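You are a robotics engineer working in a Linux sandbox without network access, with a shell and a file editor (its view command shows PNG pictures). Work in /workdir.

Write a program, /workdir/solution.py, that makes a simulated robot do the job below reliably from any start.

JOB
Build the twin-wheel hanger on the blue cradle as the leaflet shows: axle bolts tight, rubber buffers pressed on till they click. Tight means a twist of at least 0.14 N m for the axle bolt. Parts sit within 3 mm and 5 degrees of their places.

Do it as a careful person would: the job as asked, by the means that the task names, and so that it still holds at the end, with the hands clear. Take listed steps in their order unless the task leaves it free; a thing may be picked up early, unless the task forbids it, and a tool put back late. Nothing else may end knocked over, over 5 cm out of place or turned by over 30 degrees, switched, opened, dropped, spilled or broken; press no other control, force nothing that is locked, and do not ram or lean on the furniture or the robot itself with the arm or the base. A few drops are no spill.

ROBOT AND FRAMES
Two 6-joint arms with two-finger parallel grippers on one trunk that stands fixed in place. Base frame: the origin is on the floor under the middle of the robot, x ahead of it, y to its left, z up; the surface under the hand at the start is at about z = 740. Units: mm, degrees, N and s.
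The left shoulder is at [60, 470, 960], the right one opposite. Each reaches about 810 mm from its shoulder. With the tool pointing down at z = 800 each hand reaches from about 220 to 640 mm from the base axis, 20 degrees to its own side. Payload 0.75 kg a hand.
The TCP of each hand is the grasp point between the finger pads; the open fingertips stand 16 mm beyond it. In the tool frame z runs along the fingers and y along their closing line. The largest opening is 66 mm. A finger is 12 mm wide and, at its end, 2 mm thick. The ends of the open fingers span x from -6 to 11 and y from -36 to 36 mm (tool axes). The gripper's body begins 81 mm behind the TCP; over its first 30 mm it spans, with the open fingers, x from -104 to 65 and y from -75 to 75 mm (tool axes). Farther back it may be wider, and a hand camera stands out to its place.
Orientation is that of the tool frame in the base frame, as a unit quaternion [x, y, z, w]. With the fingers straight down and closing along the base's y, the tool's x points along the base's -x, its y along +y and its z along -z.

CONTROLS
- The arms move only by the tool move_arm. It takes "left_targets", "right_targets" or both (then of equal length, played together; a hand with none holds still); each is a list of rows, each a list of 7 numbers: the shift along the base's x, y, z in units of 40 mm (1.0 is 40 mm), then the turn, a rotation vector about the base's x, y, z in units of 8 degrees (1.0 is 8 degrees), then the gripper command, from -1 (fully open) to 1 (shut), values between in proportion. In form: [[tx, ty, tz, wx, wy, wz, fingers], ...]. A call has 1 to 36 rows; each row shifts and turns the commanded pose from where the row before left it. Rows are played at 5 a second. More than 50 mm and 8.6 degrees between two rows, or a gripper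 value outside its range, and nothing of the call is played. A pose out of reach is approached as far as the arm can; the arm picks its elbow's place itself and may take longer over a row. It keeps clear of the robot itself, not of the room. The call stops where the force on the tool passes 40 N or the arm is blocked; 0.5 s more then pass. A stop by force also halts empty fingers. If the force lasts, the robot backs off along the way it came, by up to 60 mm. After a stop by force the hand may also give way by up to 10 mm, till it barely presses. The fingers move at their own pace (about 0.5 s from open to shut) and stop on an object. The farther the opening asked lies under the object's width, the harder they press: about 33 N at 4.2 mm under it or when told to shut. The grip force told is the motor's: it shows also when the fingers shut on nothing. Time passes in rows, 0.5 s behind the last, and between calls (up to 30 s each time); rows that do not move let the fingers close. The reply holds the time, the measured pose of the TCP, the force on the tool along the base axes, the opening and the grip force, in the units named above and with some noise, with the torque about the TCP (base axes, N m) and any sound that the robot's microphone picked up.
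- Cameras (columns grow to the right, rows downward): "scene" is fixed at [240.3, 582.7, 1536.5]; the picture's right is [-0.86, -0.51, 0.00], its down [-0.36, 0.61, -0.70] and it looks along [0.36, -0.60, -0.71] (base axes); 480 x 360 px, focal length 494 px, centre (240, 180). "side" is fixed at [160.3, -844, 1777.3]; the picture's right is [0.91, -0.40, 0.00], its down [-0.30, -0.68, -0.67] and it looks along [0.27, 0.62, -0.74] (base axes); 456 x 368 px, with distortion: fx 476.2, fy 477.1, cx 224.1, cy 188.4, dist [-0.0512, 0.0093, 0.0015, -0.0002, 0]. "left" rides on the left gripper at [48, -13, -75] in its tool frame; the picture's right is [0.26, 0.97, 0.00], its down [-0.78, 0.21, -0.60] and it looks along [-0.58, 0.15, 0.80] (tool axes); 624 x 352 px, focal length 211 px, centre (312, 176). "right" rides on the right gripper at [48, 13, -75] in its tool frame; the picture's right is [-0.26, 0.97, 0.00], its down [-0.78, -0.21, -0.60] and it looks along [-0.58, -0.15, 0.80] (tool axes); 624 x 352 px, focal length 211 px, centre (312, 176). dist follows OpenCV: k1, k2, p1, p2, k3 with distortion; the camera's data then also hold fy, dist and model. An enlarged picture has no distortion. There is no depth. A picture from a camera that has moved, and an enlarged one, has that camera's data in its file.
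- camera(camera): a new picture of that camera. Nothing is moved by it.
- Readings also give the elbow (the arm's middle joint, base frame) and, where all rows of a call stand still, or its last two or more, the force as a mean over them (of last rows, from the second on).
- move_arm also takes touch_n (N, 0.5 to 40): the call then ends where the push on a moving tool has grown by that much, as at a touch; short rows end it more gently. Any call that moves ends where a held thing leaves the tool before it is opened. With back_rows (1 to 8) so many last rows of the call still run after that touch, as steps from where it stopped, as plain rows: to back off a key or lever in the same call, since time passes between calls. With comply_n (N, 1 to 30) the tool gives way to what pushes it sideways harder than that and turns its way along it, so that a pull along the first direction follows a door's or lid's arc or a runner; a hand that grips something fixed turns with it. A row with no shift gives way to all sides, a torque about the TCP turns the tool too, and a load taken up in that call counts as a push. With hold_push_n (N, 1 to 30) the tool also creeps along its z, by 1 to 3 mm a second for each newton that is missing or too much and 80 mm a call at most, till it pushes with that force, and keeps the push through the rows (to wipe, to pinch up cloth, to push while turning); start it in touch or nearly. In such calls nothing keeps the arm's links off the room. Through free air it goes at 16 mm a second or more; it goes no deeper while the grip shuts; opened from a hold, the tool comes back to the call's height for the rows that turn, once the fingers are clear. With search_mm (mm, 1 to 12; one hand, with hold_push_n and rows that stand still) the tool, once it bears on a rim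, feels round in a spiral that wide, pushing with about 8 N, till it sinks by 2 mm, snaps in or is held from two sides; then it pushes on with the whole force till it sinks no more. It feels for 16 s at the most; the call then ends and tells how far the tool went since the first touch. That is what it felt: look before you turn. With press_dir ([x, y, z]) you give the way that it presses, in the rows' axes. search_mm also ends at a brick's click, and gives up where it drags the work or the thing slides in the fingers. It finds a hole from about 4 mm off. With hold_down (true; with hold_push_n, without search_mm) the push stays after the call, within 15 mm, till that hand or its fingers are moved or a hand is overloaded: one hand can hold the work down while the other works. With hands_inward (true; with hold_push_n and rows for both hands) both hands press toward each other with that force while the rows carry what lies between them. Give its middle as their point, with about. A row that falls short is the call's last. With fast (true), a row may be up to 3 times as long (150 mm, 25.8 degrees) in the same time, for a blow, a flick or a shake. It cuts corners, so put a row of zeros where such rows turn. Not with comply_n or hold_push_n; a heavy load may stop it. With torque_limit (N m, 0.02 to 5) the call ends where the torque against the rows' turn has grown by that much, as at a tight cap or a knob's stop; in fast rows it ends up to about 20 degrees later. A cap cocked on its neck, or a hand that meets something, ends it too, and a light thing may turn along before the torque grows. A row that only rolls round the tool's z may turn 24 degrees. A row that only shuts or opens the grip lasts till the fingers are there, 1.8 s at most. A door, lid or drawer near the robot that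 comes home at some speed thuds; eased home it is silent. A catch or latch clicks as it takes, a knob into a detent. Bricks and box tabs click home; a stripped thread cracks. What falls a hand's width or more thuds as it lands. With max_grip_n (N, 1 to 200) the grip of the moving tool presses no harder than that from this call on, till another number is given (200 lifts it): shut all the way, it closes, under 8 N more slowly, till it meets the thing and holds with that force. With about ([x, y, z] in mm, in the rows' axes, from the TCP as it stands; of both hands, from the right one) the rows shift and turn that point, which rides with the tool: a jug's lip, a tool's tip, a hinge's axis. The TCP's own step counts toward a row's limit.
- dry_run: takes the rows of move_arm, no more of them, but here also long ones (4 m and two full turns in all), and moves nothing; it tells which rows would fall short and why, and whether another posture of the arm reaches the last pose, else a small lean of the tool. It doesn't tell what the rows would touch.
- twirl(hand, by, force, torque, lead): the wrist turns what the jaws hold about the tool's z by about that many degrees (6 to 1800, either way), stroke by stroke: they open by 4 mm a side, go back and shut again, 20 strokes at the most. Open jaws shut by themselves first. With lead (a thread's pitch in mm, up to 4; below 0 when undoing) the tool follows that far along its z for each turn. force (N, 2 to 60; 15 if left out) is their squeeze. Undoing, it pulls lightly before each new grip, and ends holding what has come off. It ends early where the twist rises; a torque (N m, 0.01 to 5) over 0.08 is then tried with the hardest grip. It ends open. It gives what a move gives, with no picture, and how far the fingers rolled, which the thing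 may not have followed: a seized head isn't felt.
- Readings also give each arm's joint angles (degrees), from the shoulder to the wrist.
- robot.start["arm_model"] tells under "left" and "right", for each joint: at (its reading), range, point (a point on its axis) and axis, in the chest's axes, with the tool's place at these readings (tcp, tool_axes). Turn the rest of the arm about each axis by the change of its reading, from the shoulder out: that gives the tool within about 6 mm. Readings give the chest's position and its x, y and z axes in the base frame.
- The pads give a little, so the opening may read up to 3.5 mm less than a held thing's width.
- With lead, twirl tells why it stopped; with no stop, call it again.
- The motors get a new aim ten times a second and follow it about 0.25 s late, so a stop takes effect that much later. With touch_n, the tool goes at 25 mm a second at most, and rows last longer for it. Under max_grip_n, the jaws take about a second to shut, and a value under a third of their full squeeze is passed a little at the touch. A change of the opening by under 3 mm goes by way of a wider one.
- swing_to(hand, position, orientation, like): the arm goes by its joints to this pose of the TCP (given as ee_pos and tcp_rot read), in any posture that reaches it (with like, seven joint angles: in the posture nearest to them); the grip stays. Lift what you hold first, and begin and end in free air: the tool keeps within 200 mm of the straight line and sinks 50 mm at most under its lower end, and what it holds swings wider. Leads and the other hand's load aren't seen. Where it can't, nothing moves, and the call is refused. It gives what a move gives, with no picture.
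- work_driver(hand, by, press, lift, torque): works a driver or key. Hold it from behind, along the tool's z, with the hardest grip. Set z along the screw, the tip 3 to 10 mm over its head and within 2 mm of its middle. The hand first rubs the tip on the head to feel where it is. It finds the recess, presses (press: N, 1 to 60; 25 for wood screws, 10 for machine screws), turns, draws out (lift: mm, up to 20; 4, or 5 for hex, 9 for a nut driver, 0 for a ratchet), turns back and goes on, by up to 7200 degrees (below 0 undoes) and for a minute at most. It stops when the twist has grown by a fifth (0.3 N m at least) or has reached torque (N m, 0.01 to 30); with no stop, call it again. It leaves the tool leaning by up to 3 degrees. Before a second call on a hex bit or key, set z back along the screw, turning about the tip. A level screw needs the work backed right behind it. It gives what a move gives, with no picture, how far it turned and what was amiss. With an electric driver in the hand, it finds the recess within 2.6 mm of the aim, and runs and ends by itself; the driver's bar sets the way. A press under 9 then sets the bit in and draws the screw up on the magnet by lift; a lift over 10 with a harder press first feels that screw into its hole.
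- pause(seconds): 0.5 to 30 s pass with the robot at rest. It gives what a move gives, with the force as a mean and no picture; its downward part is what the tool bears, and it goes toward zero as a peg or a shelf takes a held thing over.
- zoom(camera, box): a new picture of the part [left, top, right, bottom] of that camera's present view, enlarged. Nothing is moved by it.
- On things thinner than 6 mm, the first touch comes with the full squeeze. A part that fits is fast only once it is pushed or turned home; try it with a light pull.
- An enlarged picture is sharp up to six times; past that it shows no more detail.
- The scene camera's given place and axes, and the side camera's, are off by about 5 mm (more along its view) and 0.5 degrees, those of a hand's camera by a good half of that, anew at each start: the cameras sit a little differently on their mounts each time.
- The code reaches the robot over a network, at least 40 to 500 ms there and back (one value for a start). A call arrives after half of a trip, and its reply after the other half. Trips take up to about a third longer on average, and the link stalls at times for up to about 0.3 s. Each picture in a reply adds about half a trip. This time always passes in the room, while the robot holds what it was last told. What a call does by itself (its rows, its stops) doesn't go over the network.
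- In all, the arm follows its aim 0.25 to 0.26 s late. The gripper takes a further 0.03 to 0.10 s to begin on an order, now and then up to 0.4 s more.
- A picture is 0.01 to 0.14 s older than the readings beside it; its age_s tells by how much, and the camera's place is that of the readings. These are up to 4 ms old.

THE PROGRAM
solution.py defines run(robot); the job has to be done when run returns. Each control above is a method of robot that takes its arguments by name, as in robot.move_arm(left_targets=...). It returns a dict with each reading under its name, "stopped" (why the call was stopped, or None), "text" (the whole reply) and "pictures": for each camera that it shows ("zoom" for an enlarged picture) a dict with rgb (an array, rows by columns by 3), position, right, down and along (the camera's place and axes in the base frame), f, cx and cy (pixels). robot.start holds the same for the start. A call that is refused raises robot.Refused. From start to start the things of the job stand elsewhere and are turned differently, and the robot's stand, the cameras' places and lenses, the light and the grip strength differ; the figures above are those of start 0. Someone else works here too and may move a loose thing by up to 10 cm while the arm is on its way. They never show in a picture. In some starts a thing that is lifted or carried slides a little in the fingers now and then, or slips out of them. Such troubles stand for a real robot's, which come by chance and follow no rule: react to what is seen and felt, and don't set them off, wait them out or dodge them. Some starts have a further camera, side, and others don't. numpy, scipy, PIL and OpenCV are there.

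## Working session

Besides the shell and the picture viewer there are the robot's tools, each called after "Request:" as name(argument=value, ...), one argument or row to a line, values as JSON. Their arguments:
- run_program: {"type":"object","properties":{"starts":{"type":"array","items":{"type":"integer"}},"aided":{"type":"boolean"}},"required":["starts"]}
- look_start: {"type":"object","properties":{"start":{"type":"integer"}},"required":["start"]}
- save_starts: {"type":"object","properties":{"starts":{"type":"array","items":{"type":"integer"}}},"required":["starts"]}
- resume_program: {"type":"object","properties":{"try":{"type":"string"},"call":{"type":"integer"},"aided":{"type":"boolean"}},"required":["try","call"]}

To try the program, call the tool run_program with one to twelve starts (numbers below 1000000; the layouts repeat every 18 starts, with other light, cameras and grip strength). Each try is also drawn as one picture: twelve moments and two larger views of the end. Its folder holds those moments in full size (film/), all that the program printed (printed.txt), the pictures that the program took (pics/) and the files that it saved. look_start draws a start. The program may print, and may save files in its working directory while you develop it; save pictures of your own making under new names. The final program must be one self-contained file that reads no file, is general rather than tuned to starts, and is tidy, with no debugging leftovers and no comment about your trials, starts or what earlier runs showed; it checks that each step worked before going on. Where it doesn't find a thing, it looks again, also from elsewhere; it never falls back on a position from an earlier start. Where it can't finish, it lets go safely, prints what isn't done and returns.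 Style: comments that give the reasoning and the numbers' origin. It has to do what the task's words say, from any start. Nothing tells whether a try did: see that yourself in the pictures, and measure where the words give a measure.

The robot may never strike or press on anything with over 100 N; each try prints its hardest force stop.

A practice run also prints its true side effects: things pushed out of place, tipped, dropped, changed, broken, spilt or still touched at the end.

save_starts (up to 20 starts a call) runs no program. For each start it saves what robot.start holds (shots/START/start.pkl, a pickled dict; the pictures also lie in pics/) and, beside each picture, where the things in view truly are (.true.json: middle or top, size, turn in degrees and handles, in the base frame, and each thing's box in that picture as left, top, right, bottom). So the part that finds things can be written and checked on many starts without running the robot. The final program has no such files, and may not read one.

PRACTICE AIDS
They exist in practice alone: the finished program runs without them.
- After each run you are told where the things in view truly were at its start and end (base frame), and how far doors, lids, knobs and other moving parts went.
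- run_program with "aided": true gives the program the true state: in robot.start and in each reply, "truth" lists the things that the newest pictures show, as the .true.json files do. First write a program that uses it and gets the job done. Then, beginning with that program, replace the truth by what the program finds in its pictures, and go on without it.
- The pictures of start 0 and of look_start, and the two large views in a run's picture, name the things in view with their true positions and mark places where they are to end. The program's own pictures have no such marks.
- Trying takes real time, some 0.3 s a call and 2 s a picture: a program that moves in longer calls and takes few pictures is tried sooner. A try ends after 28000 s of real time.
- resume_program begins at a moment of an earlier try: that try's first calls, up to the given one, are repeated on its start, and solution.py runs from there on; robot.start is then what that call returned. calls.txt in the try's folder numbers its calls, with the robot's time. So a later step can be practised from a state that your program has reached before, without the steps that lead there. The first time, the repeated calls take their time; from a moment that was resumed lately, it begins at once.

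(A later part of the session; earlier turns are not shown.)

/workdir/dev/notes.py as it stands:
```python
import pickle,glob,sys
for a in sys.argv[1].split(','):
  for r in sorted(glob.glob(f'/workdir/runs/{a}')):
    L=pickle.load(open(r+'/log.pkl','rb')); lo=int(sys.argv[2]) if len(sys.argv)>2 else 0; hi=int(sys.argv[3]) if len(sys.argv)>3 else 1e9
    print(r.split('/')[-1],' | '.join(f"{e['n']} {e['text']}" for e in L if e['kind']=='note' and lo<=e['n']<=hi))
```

```bash
cd /workdir && cat src/h_bench.py src/f_find.py
```

```text
# ----------------------------------------------------------------------------------------------
# The bench: what is known to lie where, going about over it, and searching it
# ----------------------------------------------------------------------------------------------

# Poses from which the hands' cameras together show the whole bench: for each arm three rows (y), and in
# each row three places (x, lean). The middle one of the first row shows the cradle.
LOOKOUT_ROWS, LOOKOUT_PLACES = dict(left=(260, 110, 400), right=(-170, -330, -20)), ((420, 5), (330, -5), (500, 15))
CARRY_HEIGHT = BENCH + 72       # clears a bolt that stands in the hanger, the tallest thing at 63 mm
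FOUND = 0.6                     # the share of a thing's outline that has to lie on edges


class Bench:
    def __init__(self, robot):
        self.arms = [Arm(robot, side) for side in SIDES]
        self.cradle, self.frame, self.rest, self.board = make_cradle(), make_frame(), make_rest(), make_board()
        self.loose, self.built = [], []      # the parts that were found, and what is already on the cradle
        self.failed = []                     # the tool poses of grips that went wrong
        self.lost_at, self.wood = None, 0

    @property
    def known(self):
        return [b for b in dict.fromkeys([self.cradle, self.frame, self.rest, self.board, *self.built, *self.loose]) if b.T is not None]

    def room(self, *things):
        behind = [app(thing.T, thing.corners)[:, 0].max() + 12 for thing in things if thing]
        return Room(self.known, max([(self.cradle.p[0] if self.cradle.T is not None else 550) + 95, *behind]), self.failed)

    # ---- going about ----

    def park_pose(self, arm):
        return pose([320, 470 * SIDES[arm.side], 1000], tool_axes(0, 0))

    def park(self, arm):
        if norm(arm.T[:3, 3] - self.park_pose(arm)[:3, 3]) > 40:
            self.travel(arm, self.park_pose(arm))

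    def use(self, arm):
        for other in self.arms:
            if other is not arm:
                self.park(other)

    def travel(self, arm, goal, opening=None):
        """Straight up, across by the joints and straight down. Where the way across would dip or swing out
        toward the leaflet, it is taken higher or nearer to the shoulder."""
        points = np.vstack([*hand_points(FULLY_OPEN), *([app(arm.in_hand, arm.part.corners)] if arm.part else [])])
        reach = max(app(T, points)[:, 0].max() - (app(T, points)[:, 2].min() - BENCH) / 2 for T in (arm.T, goal))
        room = Room([], max(self.room().leaflet, reach))
        for higher, nearer in product((0, 40, 90), (0, 25, 50)):
            up, over = (raised(T, max(CARRY_HEIGHT + higher - app(T, points)[:, 2].min(), 0)) for T in (arm.T, goal))
            a, b = (np.clip(arm.joints(T), LOWEST, HIGHEST) for T in (up, over))
            fold = nearer * np.array([0, -0.8, 1, 0, 0, 0])
            across = [a + (b - a) * s + fold * np.sin(np.pi * s) for s in np.linspace(0, 1, 21)]
            clouds = [app(arm.local @ arm.model(q), points) for q in across]
            if all(X[:, 2].min() > CARRY_HEIGHT - 8 and room.gap(X) > 0 for X in clouds):
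                break
        arm.follow(np.clip([*arm.line(up), *across, *arm.line(goal, over)], LOWEST - 3, HIGHEST + 1), 30 if arm.part else 45, opening)

    # ---- looking about ----

    def orient(self, arm, view):
        """Corrects the arm's idea of where it is by the cradle in this view; tells if that could be done."""
        start = view.T = arm.model(view.q) @ arm.mount
        freedom = Freedom(view, arm.camera_doubt(view.q))
        share, count = fit(view, [self.cradle], [freedom], self.known)[self.cradle]
        if share < FOUND or count < 40:
            view.T, freedom.doubt = start, arm.camera_doubt(view.q)
        arm.believe(view, freedom.doubt)
        return view.T is not start

    def lookouts(self, arms, near=None):
        """Takes the arms to one lookout after another, the nearest to a place first, and gives their views."""
        places = [(arm, x, LOOKOUT_ROWS[arm.side][row], lean) for row in range(3) for arm in arms for x, lean in LOOKOUT_PLACES]
        if near is not None:
            places.sort(key=lambda place: np.hypot(place[1] + 70 + 4 * place[3] - near[0], (place[2] - near[1]) / 2))
        for arm, x, y, lean in places:
            self.use(arm)
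            self.travel(arm, pose([x, y, 1000], tool_axes(-15 * SIDES[arm.side], lean)), FULLY_OPEN)
            yield arm, arm.look()

    def begin(self):
        """Parks the arms, and has each find its camera's mount, the bench's grey and the cradle."""
        for arm in self.arms:
            arm.swing(arm.joints(self.park_pose(arm)))
        for arm in self.arms:
            for _, view in self.lookouts([arm]):
                if arm.grey is None:
                    arm.find_mount(view)
                    t, seen = bench_map(view, BENCH)
                    arm.grey = view.grey = np.median(t[seen], axis=0)
                if self.cradle.T is None:
                    best = matches(view, self.cradle, BENCH + CRADLE_TOP, [0], [])[:1]
                    self.cradle.T = pose([*best[0][1][:2], BENCH]) if best else None
                if self.cradle.T is not None and self.orient(arm, view):
                    self.scan(arm, view)
                    break
                if arm is self.arms[0]:
                    self.cradle.T = None
            else:
                raise Trouble('the cradle is not to be found')

    def missing(self):
        names = [thing.name for thing in (self.frame, self.board) if thing.T is None]
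        return names + [name for name in PART_NAMES if sum(part.name == name for part in self.loose + self.built) < 2]

    def search(self, name):
        """Looks round till all things of this name are found, first where the last one was lost."""
        if name in self.missing():
            for arm, view in self.lookouts(self.arms if name == 'frame' else self.arms[::-1], self.lost_at):
                self.orient(arm, view)
                self.scan(arm, view)
                if name not in self.missing():
                    break
        self.lost_at = None

    def forget(self, thing):
        """A thing is gone from its place. If it stood on the board, that may have been moved with all on it."""
        on_board = lambda part: self.board.T is not None and self.board.gap(part.p[None]) < 3
        gone = [thing, self.board, *filter(on_board, self.loose)] if on_board(thing) else [thing]
        self.loose, self.lost_at = [part for part in self.loose if part not in gone], thing.middle
        for other in gone:
            other.T = None

    def scan(self, arm, view):
        """Tries the guesses that a view gives for all that is missing."""
        for name in ('frame', 'board', *PART_NAMES):
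            if name not in self.missing() or (name in ON_BOARD and self.board.T is None):
                continue
            if name == 'frame':
                guesses = matches(view, self.frame, BENCH + 18, range(0, 360, 10), [])[:1]
            elif name == 'board':
                guesses = matches(view, self.board, BENCH + 20, range(-90, 90, 10), self.known)[:1]
            elif name == 'bolt':
                guesses = specks(view, self.known)[:8]
            else:
                alike = [part for part in self.built[1:] + self.loose if name in (part.name, 'washer')]
                guesses = matches(view, Part(name), BENCH + 16, [0], self.known if name == 'wheel' else alike)[:4]
            for score, place, yaw in guesses:
                if name in self.missing() and (name == 'bolt' or score > 0.48):
                    close = copy(view)
                    close.pictures = view.pictures[:1]
                    arm.enlarge(close, place, 125 if name in ('frame', 'board') else 45)
                    if name == 'frame':
                        self.identify_frame(close, place, yaw)
                    elif name == 'board':
                        self.identify_board(close, place, yaw)
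                    else:
                        self.identify_part(close, place, name)

    def identify_frame(self, view, place, yaw):
        """The frame need not lie level."""
        self.rest.T, guess = None, self.frame_at_rest(pose(place, rz(yaw)))
        self.frame.T = raised(guess, max(BENCH + 9 - guess[2, 3], 0))
        share, count = fit(view, [self.frame], [Freedom(self.frame, [6, 6, 5, 4, 4, 4])], self.known)[self.frame]
        if share < FOUND or count < 200:
            self.frame.T = None
            return
        self.wood = 0
        self.measure_rest(view)

    def measure_rest(self, view):
        """Little of the wooden rest shows, so the views are added up. In doubt it is taken to be under the frame."""
        z = BENCH + REST_TOP
        under_frame = bench_map(view, z)[1] & ~open_map(view, z, [self.frame])[1]
        self.wood = 0.7 * self.wood + votes(view, self.rest, z, [b for b in self.known if b is not self.rest]) + 0.05 * under_frame
        distance = norm(GRID[..., :2] - self.frame.middle[:2], axis=-1)
        templates = {yaw: np.maximum(footprint(self.rest, yaw), 0) for yaw in range(0, 360, 4)}
        for _, place, yaw in best_places(np.float32(self.wood * ramp(distance, 260, 80)), templates, z, 0.02)[:1]:
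            self.rest.T = pose([*place[:2], BENCH], rz(yaw))
            fit(view, [self.rest], [Freedom(self.rest, [3, 3, 0, 0, 0, 2.5])], self.known)

    def identify_board(self, view, place, yaw):
        """The board is the same both ways round; the parts on it tell its ends apart."""
        options = []
        for turn in (yaw, yaw + 180):
            board = make_board()
            board.T, parts = pose([*place[:2], BENCH], rz(turn)), [Part(name) for name in ON_BOARD for _ in BOARD_ROWS]
            for part, y in zip(parts, BOARD_ROWS * 3):
                part.T = board.T @ pose([ON_BOARD[part.name][0], y, ON_BOARD[part.name][1]])
            fit(view, [board, *parts], [Freedom([board, *parts], [5, 5, 1, 0, 0, 4])], self.known)
            found = fit(view, [board, *parts], [Freedom(part, [1, 1, 0, 0, 0, 0]) for part in parts], self.known, coarse=False)
            if found[board][0] > FOUND and min(count for _, count in found.values()) > 8:
                options.append((sum(share for share, _ in found.values()), board.T, [part for part in parts if found[part][0] > 0.5]))
        if options:
            _, self.board.T, parts = max(options, key=lambda option: option[0])
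            self.loose += [part for part in parts if all(norm(part.p - other.p) > 10 for other in self.loose)]

    def floor(self, places, without=None):
        """The height of what lies under each place."""
        eye = np.mean(np.atleast_2d(places), axis=0) + 1e5 * UP
        rays = unit(np.atleast_2d(places) - eye)
        depth = cast([b for b in self.known if not b.held and b is not without], eye, rays)[0]
        return np.maximum(eye[2] + depth * rays[:, 2], BENCH).reshape(np.shape(places)[:-1])

    def frame_at_rest(self, T):
        """How the frame comes to lie at a place: with its centre of weight as low as what is under it allows."""
        T, points = level(T, BENCH), self.frame.underside
        heights = self.floor(app(T, points), self.frame) - BENCH
        z, *slope = linprog([1, *FRAME_WEIGHT_AT], -np.c_[np.ones(len(points)), points[:, :2]], -heights, bounds=(None, None)).x
        return raised(T, z) @ pose(R=turn_onto(UP, [-slope[0], -slope[1], 1]))

    def identify_part(self, view, place, name):
        """Fits the part in each way that it can rest, at the first two places on the line of sight that have
        a floor under them. A bolt has to match by its shading as well."""
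        part, options = Part(name), [(0, None)]
        heights, lift = BENCH + np.arange(60, -1, -1), min(part.height / 2, 8)
        line = view.p + np.outer((heights + lift - view.p[2]) / (place[2] - view.p[2]), place - view.p)
        floors = self.floor(line)
        for i in np.flatnonzero(np.diff(floors > heights - 0.5, prepend=False))[:3:2]:
            if name == 'bolt':
                guesses = [(likeness - 0.3, T) for likeness, T in match_bolt(view, line[i], heights[i], self.known)]
            else:
                guesses = [(0, pose([*line[i, :2], heights[i]]) @ part.resting(tilt, yaw))
                           for tilt in part.rests for yaw in (range(0, 360, 30) if 0 < tilt < 180 else [0])]
            tilt = 0 if heights[i] == BENCH else 4      # on other things it may lie askew
            sigma = [1.2, 1.2, 1, tilt, tilt, 6] if name == 'bolt' else [3.5, 3.5, 1 + tilt / 4, tilt, tilt, 12]
            for bonus, part.T in guesses:
                share, count = fit(view, [part], [Freedom(part, sigma, pose(part.middle))], self.known)[part]
                options.append(((share + bonus) * (count > (80 if name == 'bolt' else 30)), part.T))
        score, part.T = max(options, key=lambda option: option[0])
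        if score > 0.7 and all(norm(part.middle - other.middle) > 12 for other in self.loose + self.built[1:]):
            self.loose.append(part)


# ----------------------------------------------------------------------------------------------
# Finding things: patches of the right colour and shape in a map of the bench give first guesses
# ----------------------------------------------------------------------------------------------

CELL = 3.0
GRID = np.stack(np.meshgrid(np.arange(200, 800, CELL), np.arange(-600, 600, CELL), [0.0], indexing='ij'), -1)[:, :, 0]


def ramp(x, zero, one):
    return np.clip((x - zero) / (one - zero), 0, 1)


def bench_map(view, z):
    """The view's tones as if everything lay at this height, and where it shows the bench at all."""
    picture = view.pictures[0]
    uv = view.project(GRID + z * UP)
    return picture.sample(picture.tones, uv), picture.shows(uv) & (app(inv(view.T), GRID + z * UP)[..., 2] > 0)


def likeness(t, material):
    """From 0 to 1, how much tones (taken against the bench's grey) look like a material."""
    light, warm, purple = np.moveaxis(t, -1, 0)
    plain = ramp(abs(warm), 0.45, 0.3)
    return dict(blue=ramp(warm, -0.25, -0.5), dark=ramp(light - 2 * purple, -0.15, -0.45) * plain,
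                white=ramp(light, 0.15, 0.3) * plain, zinc=ramp(light, -0.05, 0.15) * ramp(abs(warm), 0.3, 0.15),
                wood=ramp(warm, 0.25, 0.4) * ramp(warm, 1.3, 1.05), red=ramp(purple, 0.4, 0.8) * ramp(warm, 0.4, 0.8),
                brass=ramp(warm, 1.0, 1.4) * ramp(purple, 0.2, 0))[material]


def footprint(body, yaw):
    """A template: positive where the body shows its main material from above, negative in a band round it."""
    reach, band = (15, 7) if isinstance(body, Part) else (50, 9)
    xy = np.stack(np.meshgrid(*[np.arange(-reach, reach + 1) * CELL] * 2, [0.0], indexing='ij'), -1).reshape(-1, 3)
    eye = 1e5 * UP
    depth, seen = cast([Body('', body.shapes, body.hiding, pose(R=rz(yaw)))], eye, unit(xy - eye))
    inside = (seen == body.shapes[0].material).reshape(2 * reach + 1, -1)
    covered = np.isfinite(depth).reshape(inside.shape).astype(np.uint8)
    around = cv2.dilate(covered, np.ones((band, band))) > covered
    return np.float32(inside / inside.sum() - around / around.sum())


def open_map(view, z, known):
    """Tones against the bench's grey, and the cells that are in view and not taken by known things."""
    t, seen = bench_map(view, z)
    taken = np.zeros(seen.shape, np.uint8)
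    taken[seen] = cast(known, view.p, unit(GRID[seen] + z * UP - view.p))[0] < np.inf
    return t - view.grey, seen & (cv2.dilate(taken, np.ones((3, 3))) == 0)


def apart(found, distance):
    """The best of the scored places, best first, less those that lie near a better one."""
    best = []
    for guess in sorted(found, key=lambda g: -g[0]):
        if all(norm(guess[1] - other[1]) > distance for other in best):
            best.append(guess)
    return best


def votes(view, body, z, known):
    """For each cell 0.5 if it shows the body's main material, -0.5 if it doesn't, and 0 if it is hidden."""
    t, free = open_map(view, z, known)
    return np.float32((likeness(t, list(COLOURS)[body.shapes[0].material]) - 0.5) * free)


def best_places(vote, templates, z, least):
    """Where the templates, one for each yaw, collect the most votes: score (1 at best), place and yaw."""
    scores = np.array([cv2.filter2D(vote, -1, template, borderType=cv2.BORDER_CONSTANT) for template in templates.values()])
    score = scores.max(0)
    tops = np.argwhere((score == cv2.dilate(score, np.ones((9, 9)))) & (score > least))
    return apart([(score[i, j], GRID[i, j] + z * UP, list(templates)[scores[:, i, j].argmax()]) for i, j in tops], 20)


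def matches(view, body, z, yaws, known):
    return best_places(votes(view, body, z, known), {yaw: footprint(body, yaw) for yaw in yaws}, z, 0.35)


def specks(view, known):
    """Steel has no colour of its own. It shows as a speck of light and dark, as big as a bolt, on plain bench."""
    z = BENCH + 8
    t, free = open_map(view, z, known)
    around = cv2.medianBlur(np.uint8(np.clip(128 + 80 * t[..., 0], 0, 255)), 15) / 80 - 1.6
    free &= (abs(t[..., 1]) < 0.4) & (norm(GRID[..., :2] - view.p[:2], axis=-1) < 1.3 * (view.p[2] - z))
    contrast, found = abs(t[..., 0] - around) * free, []
    for level in (0.07, 0.11, 0.17, 0.25):
        mask = cv2.morphologyEx(np.uint8(contrast > level), cv2.MORPH_CLOSE, np.ones((3, 3)))
        mask = cv2.morphologyEx(mask, cv2.MORPH_OPEN, np.ones((2, 2)))
        for contour in cv2.findContours(cv2.dilate(mask, np.ones((3, 3))), cv2.RETR_EXTERNAL, cv2.CHAIN_APPROX_NONE)[0]:
            (j, i), size, _ = cv2.minAreaRect(contour)
            width, length = (np.sort(size) - 1) * CELL
            speck = cv2.drawContours(np.zeros_like(mask), [contour], 0, 1, -1)
            ring = (cv2.dilate(speck, np.ones((7, 7))) > speck) & free
            if 28 < length < 62 and 9 < width < 38 and ring.any() and -0.6 < np.median(t[ring, 0]) < 0.3:
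                alone = 1 - np.sqrt((contrast[ring] ** 2).mean() / (contrast[speck & mask > 0] ** 2).mean())
                found.append((alone * np.exp(-((length - 44) / 14) ** 2 - ((width - 22) / 12) ** 2), GRID[round(i), round(j)] + z * UP, 0))
    return apart([guess for guess in found if guess[0] > 0.15], 25)


def match_bolt(view, place, floor, known):
    """The poses of a lying bolt near a place that look most like the picture, each with its correlation.

    A bolt's outline is faint against the bench, but its shading is steady: bright steel is the lighter, the
    higher the ray points that it mirrors. That is drawn for each heading and slid over the picture."""
    bolt, picture, step, half = Part('bolt'), view.pictures[-1], 0.8, 38
    X = place + np.stack(np.meshgrid(*[np.arange(-70, 71) * step] * 2, [0.0]), -1)[:, :, 0] @ turn_onto(UP, view.p - place).T
    rays, uv = unit(X - view.p), view.project(X, picture)
    t = picture.sample(cv2.GaussianBlur(picture.tones, (0, 0), 0.4 * step * picture.f / norm(view.p - place)), uv) - view.grey

    def grown(mask, mm):
        return cv2.distanceTransform(np.uint8(~mask), cv2.DIST_L2, 3) * step <= mm

    def detail(image, valid):
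        blurred = [cv2.GaussianBlur(np.float32(x), (0, 0), 4 / step) for x in (image * valid, valid)]
        return np.float32(np.clip(image - blurred[0] / (blurred[1] + 1e-3), -0.4, 0.4) * valid)

    others = np.isfinite(cast(known, view.p, rays.reshape(-1, 3))[0]).reshape(uv.shape[:2]) & (floor < BENCH + 1)
    plain = picture.shows(uv) & ~grown(others, 1.5) & ~grown(abs(t[..., 1]) > 0.45, 1)
    seen = detail(t[..., 0], plain)
    found, middle = [], rays[70 - half:71 + half, 70 - half:71 + half]
    for yaw in range(0, 360, 10):
        bolt.T = pose([*place[:2], floor]) @ bolt.resting(80, yaw)
        depth = cast([bolt], view.p, middle.reshape(-1, 3))[0].reshape(middle.shape[:2])
        own = np.isfinite(depth)
        normals = unit(np.cross(*np.gradient(middle * np.where(own, depth, depth[own].max())[..., None], axis=(0, 1))))
        mirrored = middle[..., 2] - 2 * (middle * normals).sum(-1) * normals[..., 2]
        drawn = np.where(own, 0.28 * mirrored - 0.2 + 0.6 * np.maximum(mirrored, 0) ** 4, -0.15 * grown(own, 2.5))
        window = np.float32(grown(own, 9))
        drawn = detail(cv2.GaussianBlur(drawn, (0, 0), 0.6), np.ones_like(own))
        slide = lambda image, template: cv2.matchTemplate(image, template, cv2.TM_CCORR)
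        score = slide(seen, drawn) / np.sqrt((slide(seen ** 2, window) + 1) * (drawn ** 2).sum())
        i, j = np.unravel_index(score.argmax(), score.shape)
        ray = rays[i + half, j + half]
        found.append((score[i, j], pose(view.p + ray * (place[2] - view.p[2]) / ray[2] - place) @ bolt.T))
    tops = [this for i, this in enumerate(found) if this[0] >= max(found[i - 1][0], found[(i + 1) % len(found)][0], 0.25)]
    return sorted(tops, key=lambda top: -top[0])[:4]
```

```bash
cd /workdir && sed -n 278,290p src/i_hands.py; sed -n 1,36p src/e_arm.py; cat src/d_things.py src/g_plan.py
```

```text
                    self.forget(part)
            if arm.T[2, 3] < CARRY_HEIGHT + 30:
                self.rise(arm)
        for arm in self.arms:
            if arm.part:
                arm.troubles += 1
                if arm.troubles > 1:
                    self.put_away(arm)


# ----------------------------------------------------------------------------------------------
# The arms
# ----------------------------------------------------------------------------------------------

# Links as in robot.start["arm_model"]. The upper arm has a kink of 59.55 mm.
UPPER_ARM, KINK, FOREARM, HAND = np.hypot(300, 59.55), np.degrees(np.arctan2(59.55, 300)), 300.0, 199.75
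# The joints' ranges less a margin for their lag; the wrist keeps clear of its singular, straight pose.
LOWEST, HIGHEST = np.array([-150, -80, 26, -165, 12, -170]), np.array([150, 68.5, 165, 165, 121, 170])
SOFTNESS = np.array([0.3, 0.21, 0.16, 0.7, 0.58, 5.5])      # degrees for each N m, from pressing on the bench
WIND_UP = np.array([1.2, 1.8, 1.2, 1.5, 1.5, 2.5])          # a tool that is stuck is pushed by no more: some 6 to 10 N
FULLY_OPEN = 66.0


def chain(q):
    """A point on each joint's axis, the axes and the tool's pose, all from the shoulder."""
    waist = rz(q[0])
    forearm = waist @ ry(q[1] + q[2])
    rolled = forearm @ rz(q[3])
    R = rolled @ ry(q[4]) @ rz(q[5])
    elbow = UPPER_ARM * (waist @ ry(q[1] + KINK))[:, 2]
    wrist = elbow + FOREARM * forearm[:, 2]
    return (np.array([0 * UP, 0 * UP, elbow, wrist, wrist, wrist]),
            np.array([UP, waist[:, 1], waist[:, 1], forearm[:, 2], rolled[:, 1], R[:, 2]]), pose(wrist + HAND * R[:, 2], R))


def jacobian(q, point=(0, 0, 0)):
    """The shift (mm) of a point in the tool's frame and the tool's turn, for each degree of each joint."""
    points, axes, T = chain(q)
    return np.r_[np.cross(axes, app(T, point) - points).T * RAD, axes.T]


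def joints_for(T):
    """The elbow-up joint angles for a tool pose given from the shoulder; out of reach the arm is straight."""
    wrist = T[:3, 3] - HAND * T[:3, 2]


# ----------------------------------------------------------------------------------------------
# The things of the job. Sizes were measured in enlarged pictures; each origin is on the underside.
# ----------------------------------------------------------------------------------------------

BENCH = 740.0
CRADLE_TOP, REST_TOP = 16.0, 12.0
PINS, PIN_TOP = (-25.0, -67.0), 10.0         # x on the cradle; height over its top
FRAME_SEAT = pose([45.0, 0, CRADLE_TOP])    # the frame's origin (middle of its crossbar) on the cradle
PLATE, FORK_UNDER, FORK_TOP, STUD_TOP = 4.0, 24.0, 27.5, 17.0
AXLE_Y, STUD_Y = 50.0, 106.0
FRAME_WEIGHT_AT = (-12.0, 0.0)              # from the sizes of its plates
SIDES = dict(left=1, right=-1)


def make_cradle():
    z = CRADLE_TOP
    shapes = [box(-89.7, 89.7, -121.8, 121.8, 0.5, z, 'blue')]
    shapes += [box(-40, 21, s * 21.1, s * 79.2, z + 0.5, z + PLATE + 0.3, 'wood') for s in (1, -1)]
    shapes += [Cylinder(x, 0, 2.8, z + PIN_TOP - 0.1, z + PIN_TOP, 'steel', (False, True)) for x in PINS]
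    return Body('cradle', shapes, [Cylinder(x, 0, 4.8, z, z + PIN_TOP - 3, 'steel') for x in PINS])


def make_frame():
    shapes = [box(-22, 22, -118, 118, 0, PLATE, 'dark'), box(-130, -22, -18, 18, 0, PLATE, 'dark')]
    shapes += [Spot(x - FRAME_SEAT[0, 3], 0, 5.9, PLATE, 'steel') for x in PINS]
    for s in (1, -1):
        y0, y1 = s * AXLE_Y - 13, s * AXLE_Y + 13
        shapes += [box(-12.8, 32.7, y0, y1, FORK_UNDER, FORK_TOP, 'dark', True), box(29, 32.7, y0, y1, 0, FORK_UNDER, 'dark'),
                   box(22, 29, y0, y1, 0, PLATE, 'dark'), Spot(0, s * AXLE_Y, 7.55, FORK_TOP, 'steel'),
                   Spot(0, s * AXLE_Y, 4.5, PLATE, 'hole'), Cylinder(0, s * STUD_Y, 3, PLATE, STUD_TOP - 1, 'steel')]
    frame = Body('frame', shapes)
    frame.centre, frame.radius = np.array([-40, 0, 10]), 110
    frame.corners = np.array([(x, s * y, 0) for x, y in ((-130, 18), (-22, 118), (22, 118), (33, 63)) for s in (1, -1)])
    frame.underside = np.array([(x, y, 0) for x0, x1, half in ((-22, 22, 118), (-130, -22, 18))
                                for x in np.linspace(x0, x1, (x1 - x0) // 7 + 2) for y in np.linspace(-half, half, half // 4 + 2)])
    return frame


def make_rest():
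    """The wooden T that the frame starts on. Its sides lie in shadow, so only its top is measured."""
    bars = (44.5, 68.5, -55, 55), (-68.5, 44.5, -7, 7)
    return Body('rest', [box(*bar, REST_TOP - 0.1, REST_TOP, 'wood', True) for bar in bars], [box(*bar, 0, REST_TOP - 0.1, 'wood') for bar in bars])


# Where the small parts stand on their board: x along it and the height of their undersides.
ON_BOARD, BOARD_ROWS = dict(bush=(25, 20), washer=(-25, 29), buffer=(-75, 20)), (26, -26)


def make_board():
    shapes = [box(-100, 100, -52, 52, 0, 20, 'wood')] + [Spot(75, y, 4.1, 20, 'hole') for y in BOARD_ROWS]
    x, z = ON_BOARD['washer']
    return Body('board', shapes, [Cylinder(x, y, 9, 20, z, 'wood') for y in BOARD_ROWS])


PART_NAMES = ('wheel', 'bush', 'washer', 'bolt', 'buffer')


def hexagon(across_flats, z):
    return [(*rz(30 + 60 * k)[:2, 0] * across_flats / 2 / np.cos(30 * RAD), z) for k in range(6)]


class Part(Body):
    """A round part, upright when its z points up. The fingers hold it at the height grip, where it is
    width wide, and reach below under that height. Rests gives each tilt at which it can lie on a floor,
    with the height of its origin then."""

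    def __init__(self, name):
        self.rests = dict(bush={0: 0, 78: 5.7, 180: 27}, bolt={80: 3.8}, buffer={0: 0, 90: 9}).get(name, {0: 0})
        if name == 'wheel':         # the upper lip of the grooved rim
            self.height, self.grip, self.width, self.below = 18.0, 16.5, 56.0, 10.0
            shapes = [Cylinder(0, 0, 28, 15, 17, 'white', (False, True), True), Spot(0, 0, 7.2, 17, 'hole')]
            hiding = [Cylinder(0, 0, 24, 3, 15, 'white'), Cylinder(0, 0, 28, 0, 3, 'white')]
        elif name == 'bush':        # the flange
            self.height, self.grip, self.width, self.below = 27.0, 25.5, 22.0, 4.5
            shapes = [Cylinder(0, 0, 11, 24, 27, 'brass', creases=True), Cylinder(0, 0, 7, 2, 24, 'brass', (False, False)),
                      Cylinder(0, 0, 5.6, 0, 2, 'brass', (True, False)), Spot(0, 0, 5.3, 27, 'brass')]
            hiding = []
        elif name == 'washer':
            self.height, self.grip, self.width, self.below = 2.0, 1.0, 22.0, 4.2
            shapes, hiding = [Cylinder(0, 0, 11, 0, 2, 'zinc'), Spot(0, 0, 4.3, 2, 'hole')], []
        elif name == 'bolt':        # the head, across its corners
            self.height, self.grip, self.width, self.below = 42.0, 36.0, 22.0, 4.0
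            shapes = [Hull(hexagon(19, 30.5) + hexagon(19, 41.2), 'steel', True), Cylinder(0, 0, 4, 0.6, 30.5, 'steel', (False, False)),
                      Cylinder(0, 0, 3.5, 0, 0.6, 'steel', (True, False))]
            hiding = []
        else:
            self.height, self.grip, self.width, self.below = 19.0, 13.0, 18.0, 6.0
            shapes, hiding = [Cylinder(0, 0, 9, 0, 18, 'red')], []      # its rounded top looks 1 mm lower
        super().__init__(name, shapes, hiding)
        self.centre, self.radius = self.height / 2 * UP, max(self.width, self.height) / 2
        self.corners = np.array(hexagon(self.width, 0) + hexagon(self.width, self.height))

    def resting(self, tilt, yaw):
        """Its pose at rest on a floor at z = 0, its middle over the origin and its top tilted toward the yaw."""
        R = rz(yaw) @ ry(tilt)
        return pose([*(-R[:2, 2] * self.height / 2), self.rests[tilt]], R)


# Cross-sections of a finger in the tool's frame: z, then x from and to, and y from and to, counted from
# half the opening. The first two span its wedge, whose inner face falls back by 4.6 degrees.
TIP_Z, TIP_X = 16.0, (-2.2, 7.7)
FINGER_WEDGE = [(TIP_Z, *TIP_X, 0.15, 1.8), (-58, -25.7, 23.3, 6.15, 31.8)]
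FINGER_ROOT = [(-40, -21, 21, 4, 26), (-47, -23, 27, 4, 28), (-53, -25, 30, 4, 30), (-80, -25, 30, 4, 38)]


def make_fingers(opening, tool):
    def hull(sections, side):
        return Hull([(x, side * y, z) for z, x0, x1, y0, y1 in sections for x in (x0, x1) for y in (y0, y1)], 'black')
    return [Body('finger', [hull(FINGER_WEDGE, s)], [hull(FINGER_ROOT, s)], tool @ pose([0, s * opening / 2, 0])) for s in (1, -1)]


# ----------------------------------------------------------------------------------------------
# Choosing an arm and a grip. With the tool upright an arm doesn't reach the axles, so the tool leans.
# ----------------------------------------------------------------------------------------------

FORK_GRIP, FORK_WIDTH = np.array([-6.0, AXLE_Y, FORK_TOP - 2]), 26.0
TIP = np.array([np.mean(TIP_X), 0, TIP_Z])
ROOM = 7.0          # each finger's room at the side of a thing that it goes down to
UNSURE = dict(pinch=2, flat=4)      # the cost of grips that have little hold
HOVER = 35.0        # the height over a grip or a seat from which the hand looks
TRUNK = (190, 835)  # the front (x) and the top (z) of the robot's own body, as dry_run tells them


@lru_cache
def hand_points(opening):
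    """Points on the fingers, and on the gripper's body as the task gives it and the wrist, in the tool's frame."""
    (z0, *tip), (z1, *root) = FINGER_WEDGE
    fingers = []
    for z in (16, 13, 10, 6, 2, -3, -9, -16, -24, -34, -46, -58):
        x0, x1, y0, y1 = np.add(tip, np.subtract(root, tip) * (z - z0) / (z1 - z0))
        fingers += [(x, s * (y + opening / 2), z) for x in np.linspace(x0, x1, 4) for y in (y0, y1) for s in (1, -1)]
    body = [*product(np.linspace(-104, 65, 8), np.linspace(-75, 75, 7), (-81, -111)), *product((-70, 70), (-45, 45), [-HAND])]
    return np.array(fingers), np.array(body)


def pad_point(lean, below):
    """The middle of the finger's level chord at the height below over its lowest corner, in the tool's frame."""
    lean = wrap(lean, 180)
    down = np.array([np.sin(lean * RAD), np.cos(lean * RAD)])
    (z0, a0, b0, *_), (z1, a1, b1, *_) = FINGER_WEDGE
    corners = np.array([(a1, z1), (a0, z0), (b0, z0), (b1, z1)])
    depth = corners @ down - (corners @ down).max() + below
    ends = [p + (q - p) * d / (d - e) for p, q, d, e in zip(corners, corners[1:], depth, depth[1:]) if (d > 0) != (e > 0)]
    x, z = np.mean(ends, axis=0)
    return np.array([x, 0, z])


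def grips(thing, T):
    """Ways to grip a thing that has this pose: a key, which is the same for grips that hold it alike, the
    width between the fingers, and tool poses, each with a cost for being askew."""
    tilt = angle(T[:3, 2], UP)
    lying = 45 < tilt < 135

    def placed(point, pad, turns, skews=(0,)):
        """A lying part swings round between the closing fingers, so they may come down on it askew."""
        turns = [(skew, rz(skew) @ T[:3, :3] @ R) for R in turns for skew in skews]
        return [((skew / 14) ** 2 + (R[2, 1] / 0.22) ** 2, pose(app(T, point) - R @ pad, R)) for skew, R in turns if R[2, 2] < -0.5]

    for lean in (lean for lean in range(-175, 180, 5) if abs(abs(lean) - tilt) < 60):       # against the thing's axis
        if not isinstance(thing, Part):
            for side, spin in product((1, -1), (0, 180)):
                yield (lean, (side, spin)), FORK_WIDTH, placed(FORK_GRIP * [1, side, 1], pad_point(lean, 7), [tool_axes(spin, lean)])
        elif not lying:
            turns = [tool_axes(azimuth, lean) for azimuth in range(0, 360, 6)]
            yield (lean, 'top'), thing.width, placed(thing.grip * UP, pad_point(lean, thing.below), turns)
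            if thing.name == 'washer':      # off its peg, the fingertips can't reach under it
                yield (lean, 'flat'), thing.width, placed(thing.grip * UP, pad_point(lean, 1.8), turns)
        else:
            turns = [tool_axes(heading(T[2, :2]) + side + roll, lean) for side in (0, 180) for roll in (0, 12, -12)]
            yield (lean, 'top'), thing.width, placed(thing.grip * UP, TIP - [0, 0, 4], turns, (0, 15, -15))
            if thing.name == 'bolt' and lean % 10 == 0:
                yield (lean, 'shank'), 8.0, placed(22 * UP, TIP - [0, 0, 3], turns, (0, 20, -20))
    if thing.name == 'bolt' and lying:      # the head is pinched like a coin, with the fingertips just clear of the shank
        turns = [T[:3, :3].T @ tool_axes(heading(T[:3, 2]) + side, lean) for side in (90, -90) for lean in range(-55, 60, 5)]
        yield (90, 'pinch'), 11.5, placed(thing.grip * UP, TIP + [0, 0, 4.5], turns, (0, 12, -12, 24, -24))


def tail_grip(lean):
    """The tool's pose on the frame for lifting it. The frame weighs 4.7 N and twists out of a weak grip anywhere
    but next to its centre of weight: at the root of the tail, with the fingers' steeper edges bearing on the
    crossbar and ending 2 mm under it."""
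    R = tool_axes(180, -lean)
    return pose([-22, 0, -2] - R @ [TIP_X[1], 0, TIP_Z], R)


def head_grip(bolt, lean, azimuth):
    """The tool pose for turning a bolt that stands; the fingertips stay 2 mm over its washer."""
    R = tool_axes(azimuth, lean)
    return pose(app(bolt.T, bolt.grip * UP) - R @ pad_point(lean, 3.5), R)


def allowed(q):
    return (q > LOWEST).all() and (q < HIGHEST).all()


def strain(arm, T):
    """How awkward a tool pose is; infinite if it, or the one over it, is out of reach."""
    q = arm.joints(T)
    if not (allowed(q) and allowed(arm.joints(raised(T, 70)))):
        return np.inf
    hand = app(pose(-arm.shift) @ T, np.vstack(hand_points(FULLY_OPEN)))
    if (hand[:, [0, 2]] - TRUNK).max(1).min() < 22:
        return np.inf
    sight = angle(T[:3, :3] @ ([0, 0, 12] - arm.mount[:3, 3]), -UP)        # a flat view tells little about distance
    return ((max(66 - q[2], 0) / 13) ** 2 + (max(q[1] - 63, 0) / 4) ** 2 + (max(28 - q[4], 0) / 10) ** 2
            + (q[3] / 70) ** 2 + 0.5 * (q[5] / 160) ** 8 + (angle(T[:3, 2], -UP) / 35) ** 2 + (sight / 50) ** 4)


class Room:
    """What the hand has to keep clear of: the bench, the known things and the leaflet.

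    The leaflet stands behind the cradle and behind every part, and leans back by 30 degrees or more."""

    def __init__(self, bodies, leaflet, failed=()):
        self.bodies, self.leaflet, self.failed = bodies, leaflet, failed

    def gap(self, X, without=None):
        near = [b.gap(X) for b in self.bodies if b is not without and b.T is not None and not b.held]
        height = X[:, 2] - BENCH
        return min(height.min(), ((self.leaflet - X[:, 0]) * np.cos(30 * RAD) + height * np.sin(30 * RAD)).min(), *near)

    def crowding(self, T, opening, thing):
        """A cost for a hand that comes close to other things, infinite if it meets them. Where a grip has
        failed, something unknown may be in the way."""
        fingers, body = (self.gap(app(T, X), thing) for X in hand_points(opening))
        if fingers < -2.1 or body < 5:
            return np.inf
        unknown = sum(2 * np.exp(-(norm(pose_error(T, other, TIP)) / 25) ** 2) for other in self.failed)
        return (max(2.5 - fingers, 0) / 2) ** 2 + (max(20 - body, 0) / 10) ** 2 + unknown

    def easiest(self, arm, poses, width, thing):
        """The best of some tool poses: its cost, the pose and the opening to go down with."""
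        best = np.inf, None, None
        for cost, T in sorted(((strain(arm, T) + askew, T) for askew, T in poses), key=lambda pair: pair[0]):
            for room, dearer in ((ROOM, 0), (3, 1.5)):
                if cost + dearer < best[0]:
                    total = cost + dearer + self.crowding(T, min(width + 2 * room, FULLY_OPEN), thing)
                    best = min(best, (total, T, min(width + 2 * room, FULLY_OPEN)), key=lambda option: option[0])
        return best

    def reaches(self, arms, thing, T, keys=None):
        """For each arm and kind of grip that can hold the thing in this pose, the easiest way to."""
        found = {(arm, key): (*self.easiest(arm, poses, width, thing), width)
                 for key, width, poses in grips(thing, T) for arm in arms if keys is None or (arm, key) in keys}
        return {key: way for key, way in found.items() if way[0] < np.inf}


def best_carry(here, there):
    """The cheapest grip that serves at both ends: its cost, arm and key."""
    return min(((here[k][0] + there[k][0] + UNSURE.get(k[1][1], 0), *k) for k in here if k in there),
               key=lambda carry: carry[0], default=(np.inf, None, None))
```

```bash
cd /workdir && python3 dev/notes.py '029_start181' | tr '|' '\n' | head -70; cat dev/ins.py; cat dev/lib.py; cat dev/dbg.py
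```

```text
029_start181 21 frame [-39.9 265.8  -7.5] [ 2.2  5.  88. ] [ 46.9 174.4  -4.5] 
 25 lift l 15 
 47 hold [-0.8  0.2 -3.4  1.  -1.8  0.6] 
 47 frame [-41.1 273.9   1.6] [ 1.6  6.3 88.5] [ 46.4 182.3   6.6] 
 58 frame [-28.2  52.2   4. ] [0. 0. 0.] [-28.2  52.2   4. ] 
 58 wheel l (-35, (1, 180)) 3.5 
 91 left 4.4 
 96 frame [-0.3 -1.  -0.1] [-0.1 -0.1 -0.8] [-0.2  0.3 -0.3] 
 105 wheel l (-25, 'top') 1.8  
 148 wheel off [-0.2 -0.2  0.2] 
 148 wheel r (-30, 'top') 1.9  
 190 wheel off [0.2 0.  0.2] 
 190 bush r (-40, 'top') 6.1  
 221 rim -1.2 [ -0.8  -0.1 -18.8] 
 226 stands bush 0.32 [0.3 0.2 9.4] 
 229 stands bush 0.32 [-0.9 -0.3  8.8] 
 229 !! put in the left bush: the bush does not stand in its hole 
 242 bush l (25, 'top') 6.3  
 250 !! put in the left bush: the bush is not where it was expected 
 262 bush l (25, 'top') 6.4  
 270 !! put in the left bush: the bush is not where it was expected 
 282 bush l (25, 'top') 6.4  
 290 !! put in the left bush: the bush is not where it was expected 
 302 bush l (25, 'top') 6.2  
 310 !! put in the left bush: the bush is not where it was expected 
 322 bush l (25, 'top') 5.5  
 330 !! put in the left bush: the bush is not where it was expected 
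 343 bush l (25, 'top') 6.3  
 351 !! put in the left bush: the bush is not where it was expected 
 351 !! print:2183 < run:2109 < dev:2214 < run:2188 RuntimeError: too many troubles
exec(open('/workdir/dev/lib.py').read())
name=sys.argv[2]
for run in sorted(glob.glob(f'/workdir/runs/{sys.argv[1]}')):
  F=None; rows=[]
  for e in loadlog(run):
    if e['kind']=='mark': F=e['state']['fixed'][1]
    if e['kind']=='fit':
        for d in e['bodies']:
            if d['name']=='frame': F=d['T']
    if e['kind']=='play':
        if e['part'] is not None and e['by']=='nudge<lower':
            D=inv(F)@e['part']; p=D[:3,3].copy(); s=np.sign(p[1]); p[1]-=s*(106 if name=='buffer' else 50)
            if norm(p[:2])<20: rows.append((e['n'],p))
    if e['kind'] in('mark','note'):
        t=e.get('name') or e['text']
        if rows and name in t:
            print(run[-8:],rows[0][0],t[:40],' '.join(f'({p[0]:.1f},{p[1]:.1f}){p[2]:.1f}' for n,p in rows[:int(sys.argv[3])]),len(rows))
        rows=[]
import glob as _g
for _f in sorted(_g.glob('/workdir/src/[a-y]_*.py')): exec(compile(open(_f).read(),_f,'exec'))
import json,pickle,glob,sys,time
np.set_printoptions(precision=2,suppress=True,linewidth=200)
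def loadpic(png):
    d=json.load(open(png[:-4]+'.json')); d['rgb']=cv2.imread(png)[:,:,::-1].copy(); return d
def overlay(view,pic,bodies,scene=(),s=1):
    im=cv2.resize(pic.rgb,None,fx=s,fy=s,interpolation=cv2.INTER_CUBIC).copy()
    for b in bodies:
        e=Edges(view,pic,b,list(bodies)+list(scene))
        if not len(e): continue
        pl,cl=e.peaks(3); ok=((abs(pl)<1.3)&(cl>.25)).any(1)
        for (u,v),k in zip(e.uv*s,ok): cv2.circle(im,(int(u),int(v)),0 if s==1 else 1,(0,255,0) if k else (255,0,255),-1)
    return im
def sheet(ims,cols,out='/workdir/dev/m.png',scale=1):
    w=max(i.shape[1] for i in ims);h=max(i.shape[0] for i in ims)
    M=np.zeros(((len(ims)+cols-1)//cols*h,w*cols,3),np.uint8)
    for k,i in enumerate(ims): M[k//cols*h:k//cols*h+i.shape[0],k%cols*w:k%cols*w+i.shape[1]]=i
    if scale!=1: M=cv2.resize(M,None,fx=scale,fy=scale,interpolation=cv2.INTER_AREA)
    cv2.imwrite(out,M[:,:,::-1])
def mkbody(d):
    n=d['name']
    if n=='finger':
        mkbody.k=1-getattr(mkbody,'k',1); b=make_fingers(0,np.eye(4))[mkbody.k]; b.T=d['T'].copy(); return b
    b={'cradle':make_cradle,'frame':make_frame,'board':make_board,'rest':make_rest}.get(n,lambda:Part(n))(); b.T=d['T'].copy(); b.held=d.get('held',False); return b
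def picof(run,call):
    return Picture(loadpic(picfile(run,call)))
@lru_cache
def _picmap(run):
    calls=[int(l.split()[0]) for l in open(run+'/calls.txt') if len(l.split())>3 and l.split()[0].isdigit() and l.split()[3] in('camera','zoom')]
    files=sorted((f for f in glob.glob(run+'/pics/*.png') if not f.split('/')[-1].startswith('000')),key=lambda f:int(f.split('/')[-1].split('_')[0]))
    return dict(zip(calls[::-1],files[::-1]))
def picfile(run,call): return _picmap(run)[call]
def viewof(run,e):
    ps=[picof(run,c) for c in e['calls']]; v=View(ps[0],e['T'].copy()); v.pictures=ps; v.grey=e['grey']
    v.fingers=[Body('finger',f.shapes,f.hiding,T) for f,T in zip(make_fingers(0,np.eye(4)),e['fingers'])]
    for p in ps:
        if v.fingers: v.mask_fingers(p)
    return v
def crop(im,uv,r,size=200):
    u,v=map(int,uv); r=int(r); p=cv2.copyMakeBorder(im,r,r,r,r,cv2.BORDER_CONSTANT); u=min(max(u,0),im.shape[1]); v=min(max(v,0),im.shape[0])
    return cv2.resize(p[v:v+2*r,u:u+2*r],(size,size),interpolation=cv2.INTER_AREA if 2*r>size else cv2.INTER_CUBIC)
def label(im,t): 
    im=im.copy(); cv2.putText(im,str(t),(2,11),0,.4,(255,255,0),1); return im
def loadlog(run): return pickle.load(open(run+'/log.pkl','rb'))


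# ---- dev only ----
import pickle,time,traceback
LOG=[]; TM={}
class Spy:
    def __init__(s,r): s.r=r; s.n=0; s.start=r.start; s.Refused=r.Refused; s.truth=None; s.time=0
    def __getattr__(s,name):
        def call(**k):
            s.n+=1; t0=time.time(); o=getattr(s.r,name)(**k); TM[name]=TM.get(name,0)+time.time()-t0; s.time=o.get('time',s.time)
            for p in o.get('pictures',{}).values(): p['call']=s.n
            if o.get('truth'): s.truth=o['truth']; LOG.append(dict(kind='truth',n=s.n,truth=o['truth']))
            if name=='move_arm' or name=='pause':
                t=o['text']; sd='left' if 'left_targets' in k else 'right'
                LOG.append(dict(kind='move',n=s.n,side=sd,text=t,time=o['time'],pos=o[sd+'_ee_pos'],rot=o[sd+'_tcp_rot'],F=o[sd+'_wrist_force'],M=o[sd+'_moment'],w=o[sd+'_gripper_width'],stopped=o['stopped']))
            return o
        return call
_pinit=Picture.__init__
def _p(self,d): _pinit(self,d); self.call=d.get('call')
Picture.__init__=_p
_fit=fit
def _bd(b): return dict(name=b.name,T=b.T.copy(),held=b.held)
def fit(views,bodies,freedoms,scene=(),coarse=True):
    import sys
    V=views if isinstance(views,list) else [views]; before=[b.T.copy() for b in bodies]; T0=V[-1].T.copy()
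    r=_fit(views,bodies,freedoms,scene,coarse)
    for v in V: LOG.append(dict(kind='fit',by=sys._getframe(1).f_code.co_name,n=SPY.n,calls=[p.call for p in v.pictures],T=v.T.copy(),T0=T0,fingers=[f.T.copy() for f in v.fingers],before=before,
        bodies=[_bd(b) for b in bodies],scene=[_bd(b) for b in scene if b not in bodies],res=[r[b] for b in bodies],moved=[f.moved for f in freedoms],sd=[np.sqrt(np.diag(f.doubt)) for f in freedoms],grey=getattr(v,'grey',None)))
    return r
_play=Arm.play
def _pl(self,*a,**k):
    import sys
    try: return _play(self,*a,**k)
    finally: LOG.append(dict(kind='play',by=sys._getframe(1).f_code.co_name+'<'+sys._getframe(2).f_code.co_name,n=SPY.n,side=self.side,T=self.T,q=self.q.copy(),aim=self.aim,way=self.way.copy(),part=None if self.part is None else self.part.T.copy(),w=self.width))
Arm.play=_pl
def dump(J):
    A=[{k:(v.copy() if hasattr(v,'copy') else v) for k,v in a.__dict__.items() if k not in('robot','part')} for a in J.arms]
    return dict(arms=A,fixed=[b.T for b in (J.cradle,J.frame,J.board,J.rest)],loose=[_bd(b) for b in J.loose],built=[_bd(b) for b in J.built],lost=J.lost_at,wood=J.wood)
def restore(J,S):
    for a,d in zip(J.arms,S['arms']): a.__dict__.update(dict(clicked=False,held_width=0,**{}),**d)
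    for b,T in zip((J.cradle,J.frame,J.board,J.rest),S['fixed']): b.T=T
    def mk(d):
        if d['name']=='frame': return J.frame
        p=Part(d['name']); p.T=d['T']; return p
    J.loose=[mk(d) for d in S['loose']]; J.built=[mk(d) for d in S['built']]; J.lost_at=S.get('lost')
def resumed(robot,run,name):
    m=[e for e in pickle.load(open(f'/workdir/runs/{run}/log.pkl','rb')) if e['kind']=='mark' and e['name']==name][-1]
    init=Arm.__init__; Arm.__init__=lambda s,r,side: s.__dict__.update(robot=r,part=None)
    J=Job(robot); Arm.__init__=init; restore(J,m['state']); robot.n=m['n']
    return J
def go_on(robot,run,name,last=None):
    """the real run from a mark on"""
    global Job
    J=resumed(robot,run,name); K=list(J.steps); K=K[K.index(name)+1:K.index(last)+1 if last else None]
    J.steps={k:J.steps[k] for k in K}; Job=lambda r:J; _run(robot)
def mark(J,name): LOG.append(dict(kind='mark',name=name,n=SPY.n,time=SPY.time,state=dump(J)))
def note(*a):
    if a[0]=='left':
        LIMIT.append(0)
        if len(LIMIT)>5: raise RuntimeError('too many barrow moves')
    t=' '.join(str(x) for x in a).replace('np.float64',''); LOG.append(dict(kind='note',n=SPY.n,text=t))
_run=run; _print=print
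LIMIT=[7]
def print(*a):
    _pr(*a); LIMIT[0]-=1
    if LIMIT[0]==0: raise RuntimeError('too many troubles')
def _pr(*a): _print(SPY.n,*[str(x).replace('; the commanded pose is now the measured one','')[:(50 if str(x).startswith('Not done') else 130)] for x in a]); LOG.append(dict(kind='note',n=SPY.n,text='!! '+' '.join(map(str,a))))
def run(robot):
    global SPY
    SPY=Spy(robot); np.set_printoptions(precision=1,suppress=True,linewidth=200); t=time.time()
    try: dev(SPY)
    except Exception: _pr(' < '.join(f'{f.name}:{f.lineno}' for f in traceback.extract_tb(__import__('sys').exc_info()[2])[::-1]),traceback.format_exc().strip().split('\n')[-1])
    finally:
        pickle.dump(LOG,open('log.pkl','wb')); _pr('calls',SPY.n,'sim',round(SPY.time),'real',round(time.time()-t))
def upto(robot,last):
    global Job
    J=Job(robot); K=list(J.steps); J.steps={k:J.steps[k] for k in K[:K.index(last)+1]}; Job=lambda r:J; _run(robot)
```

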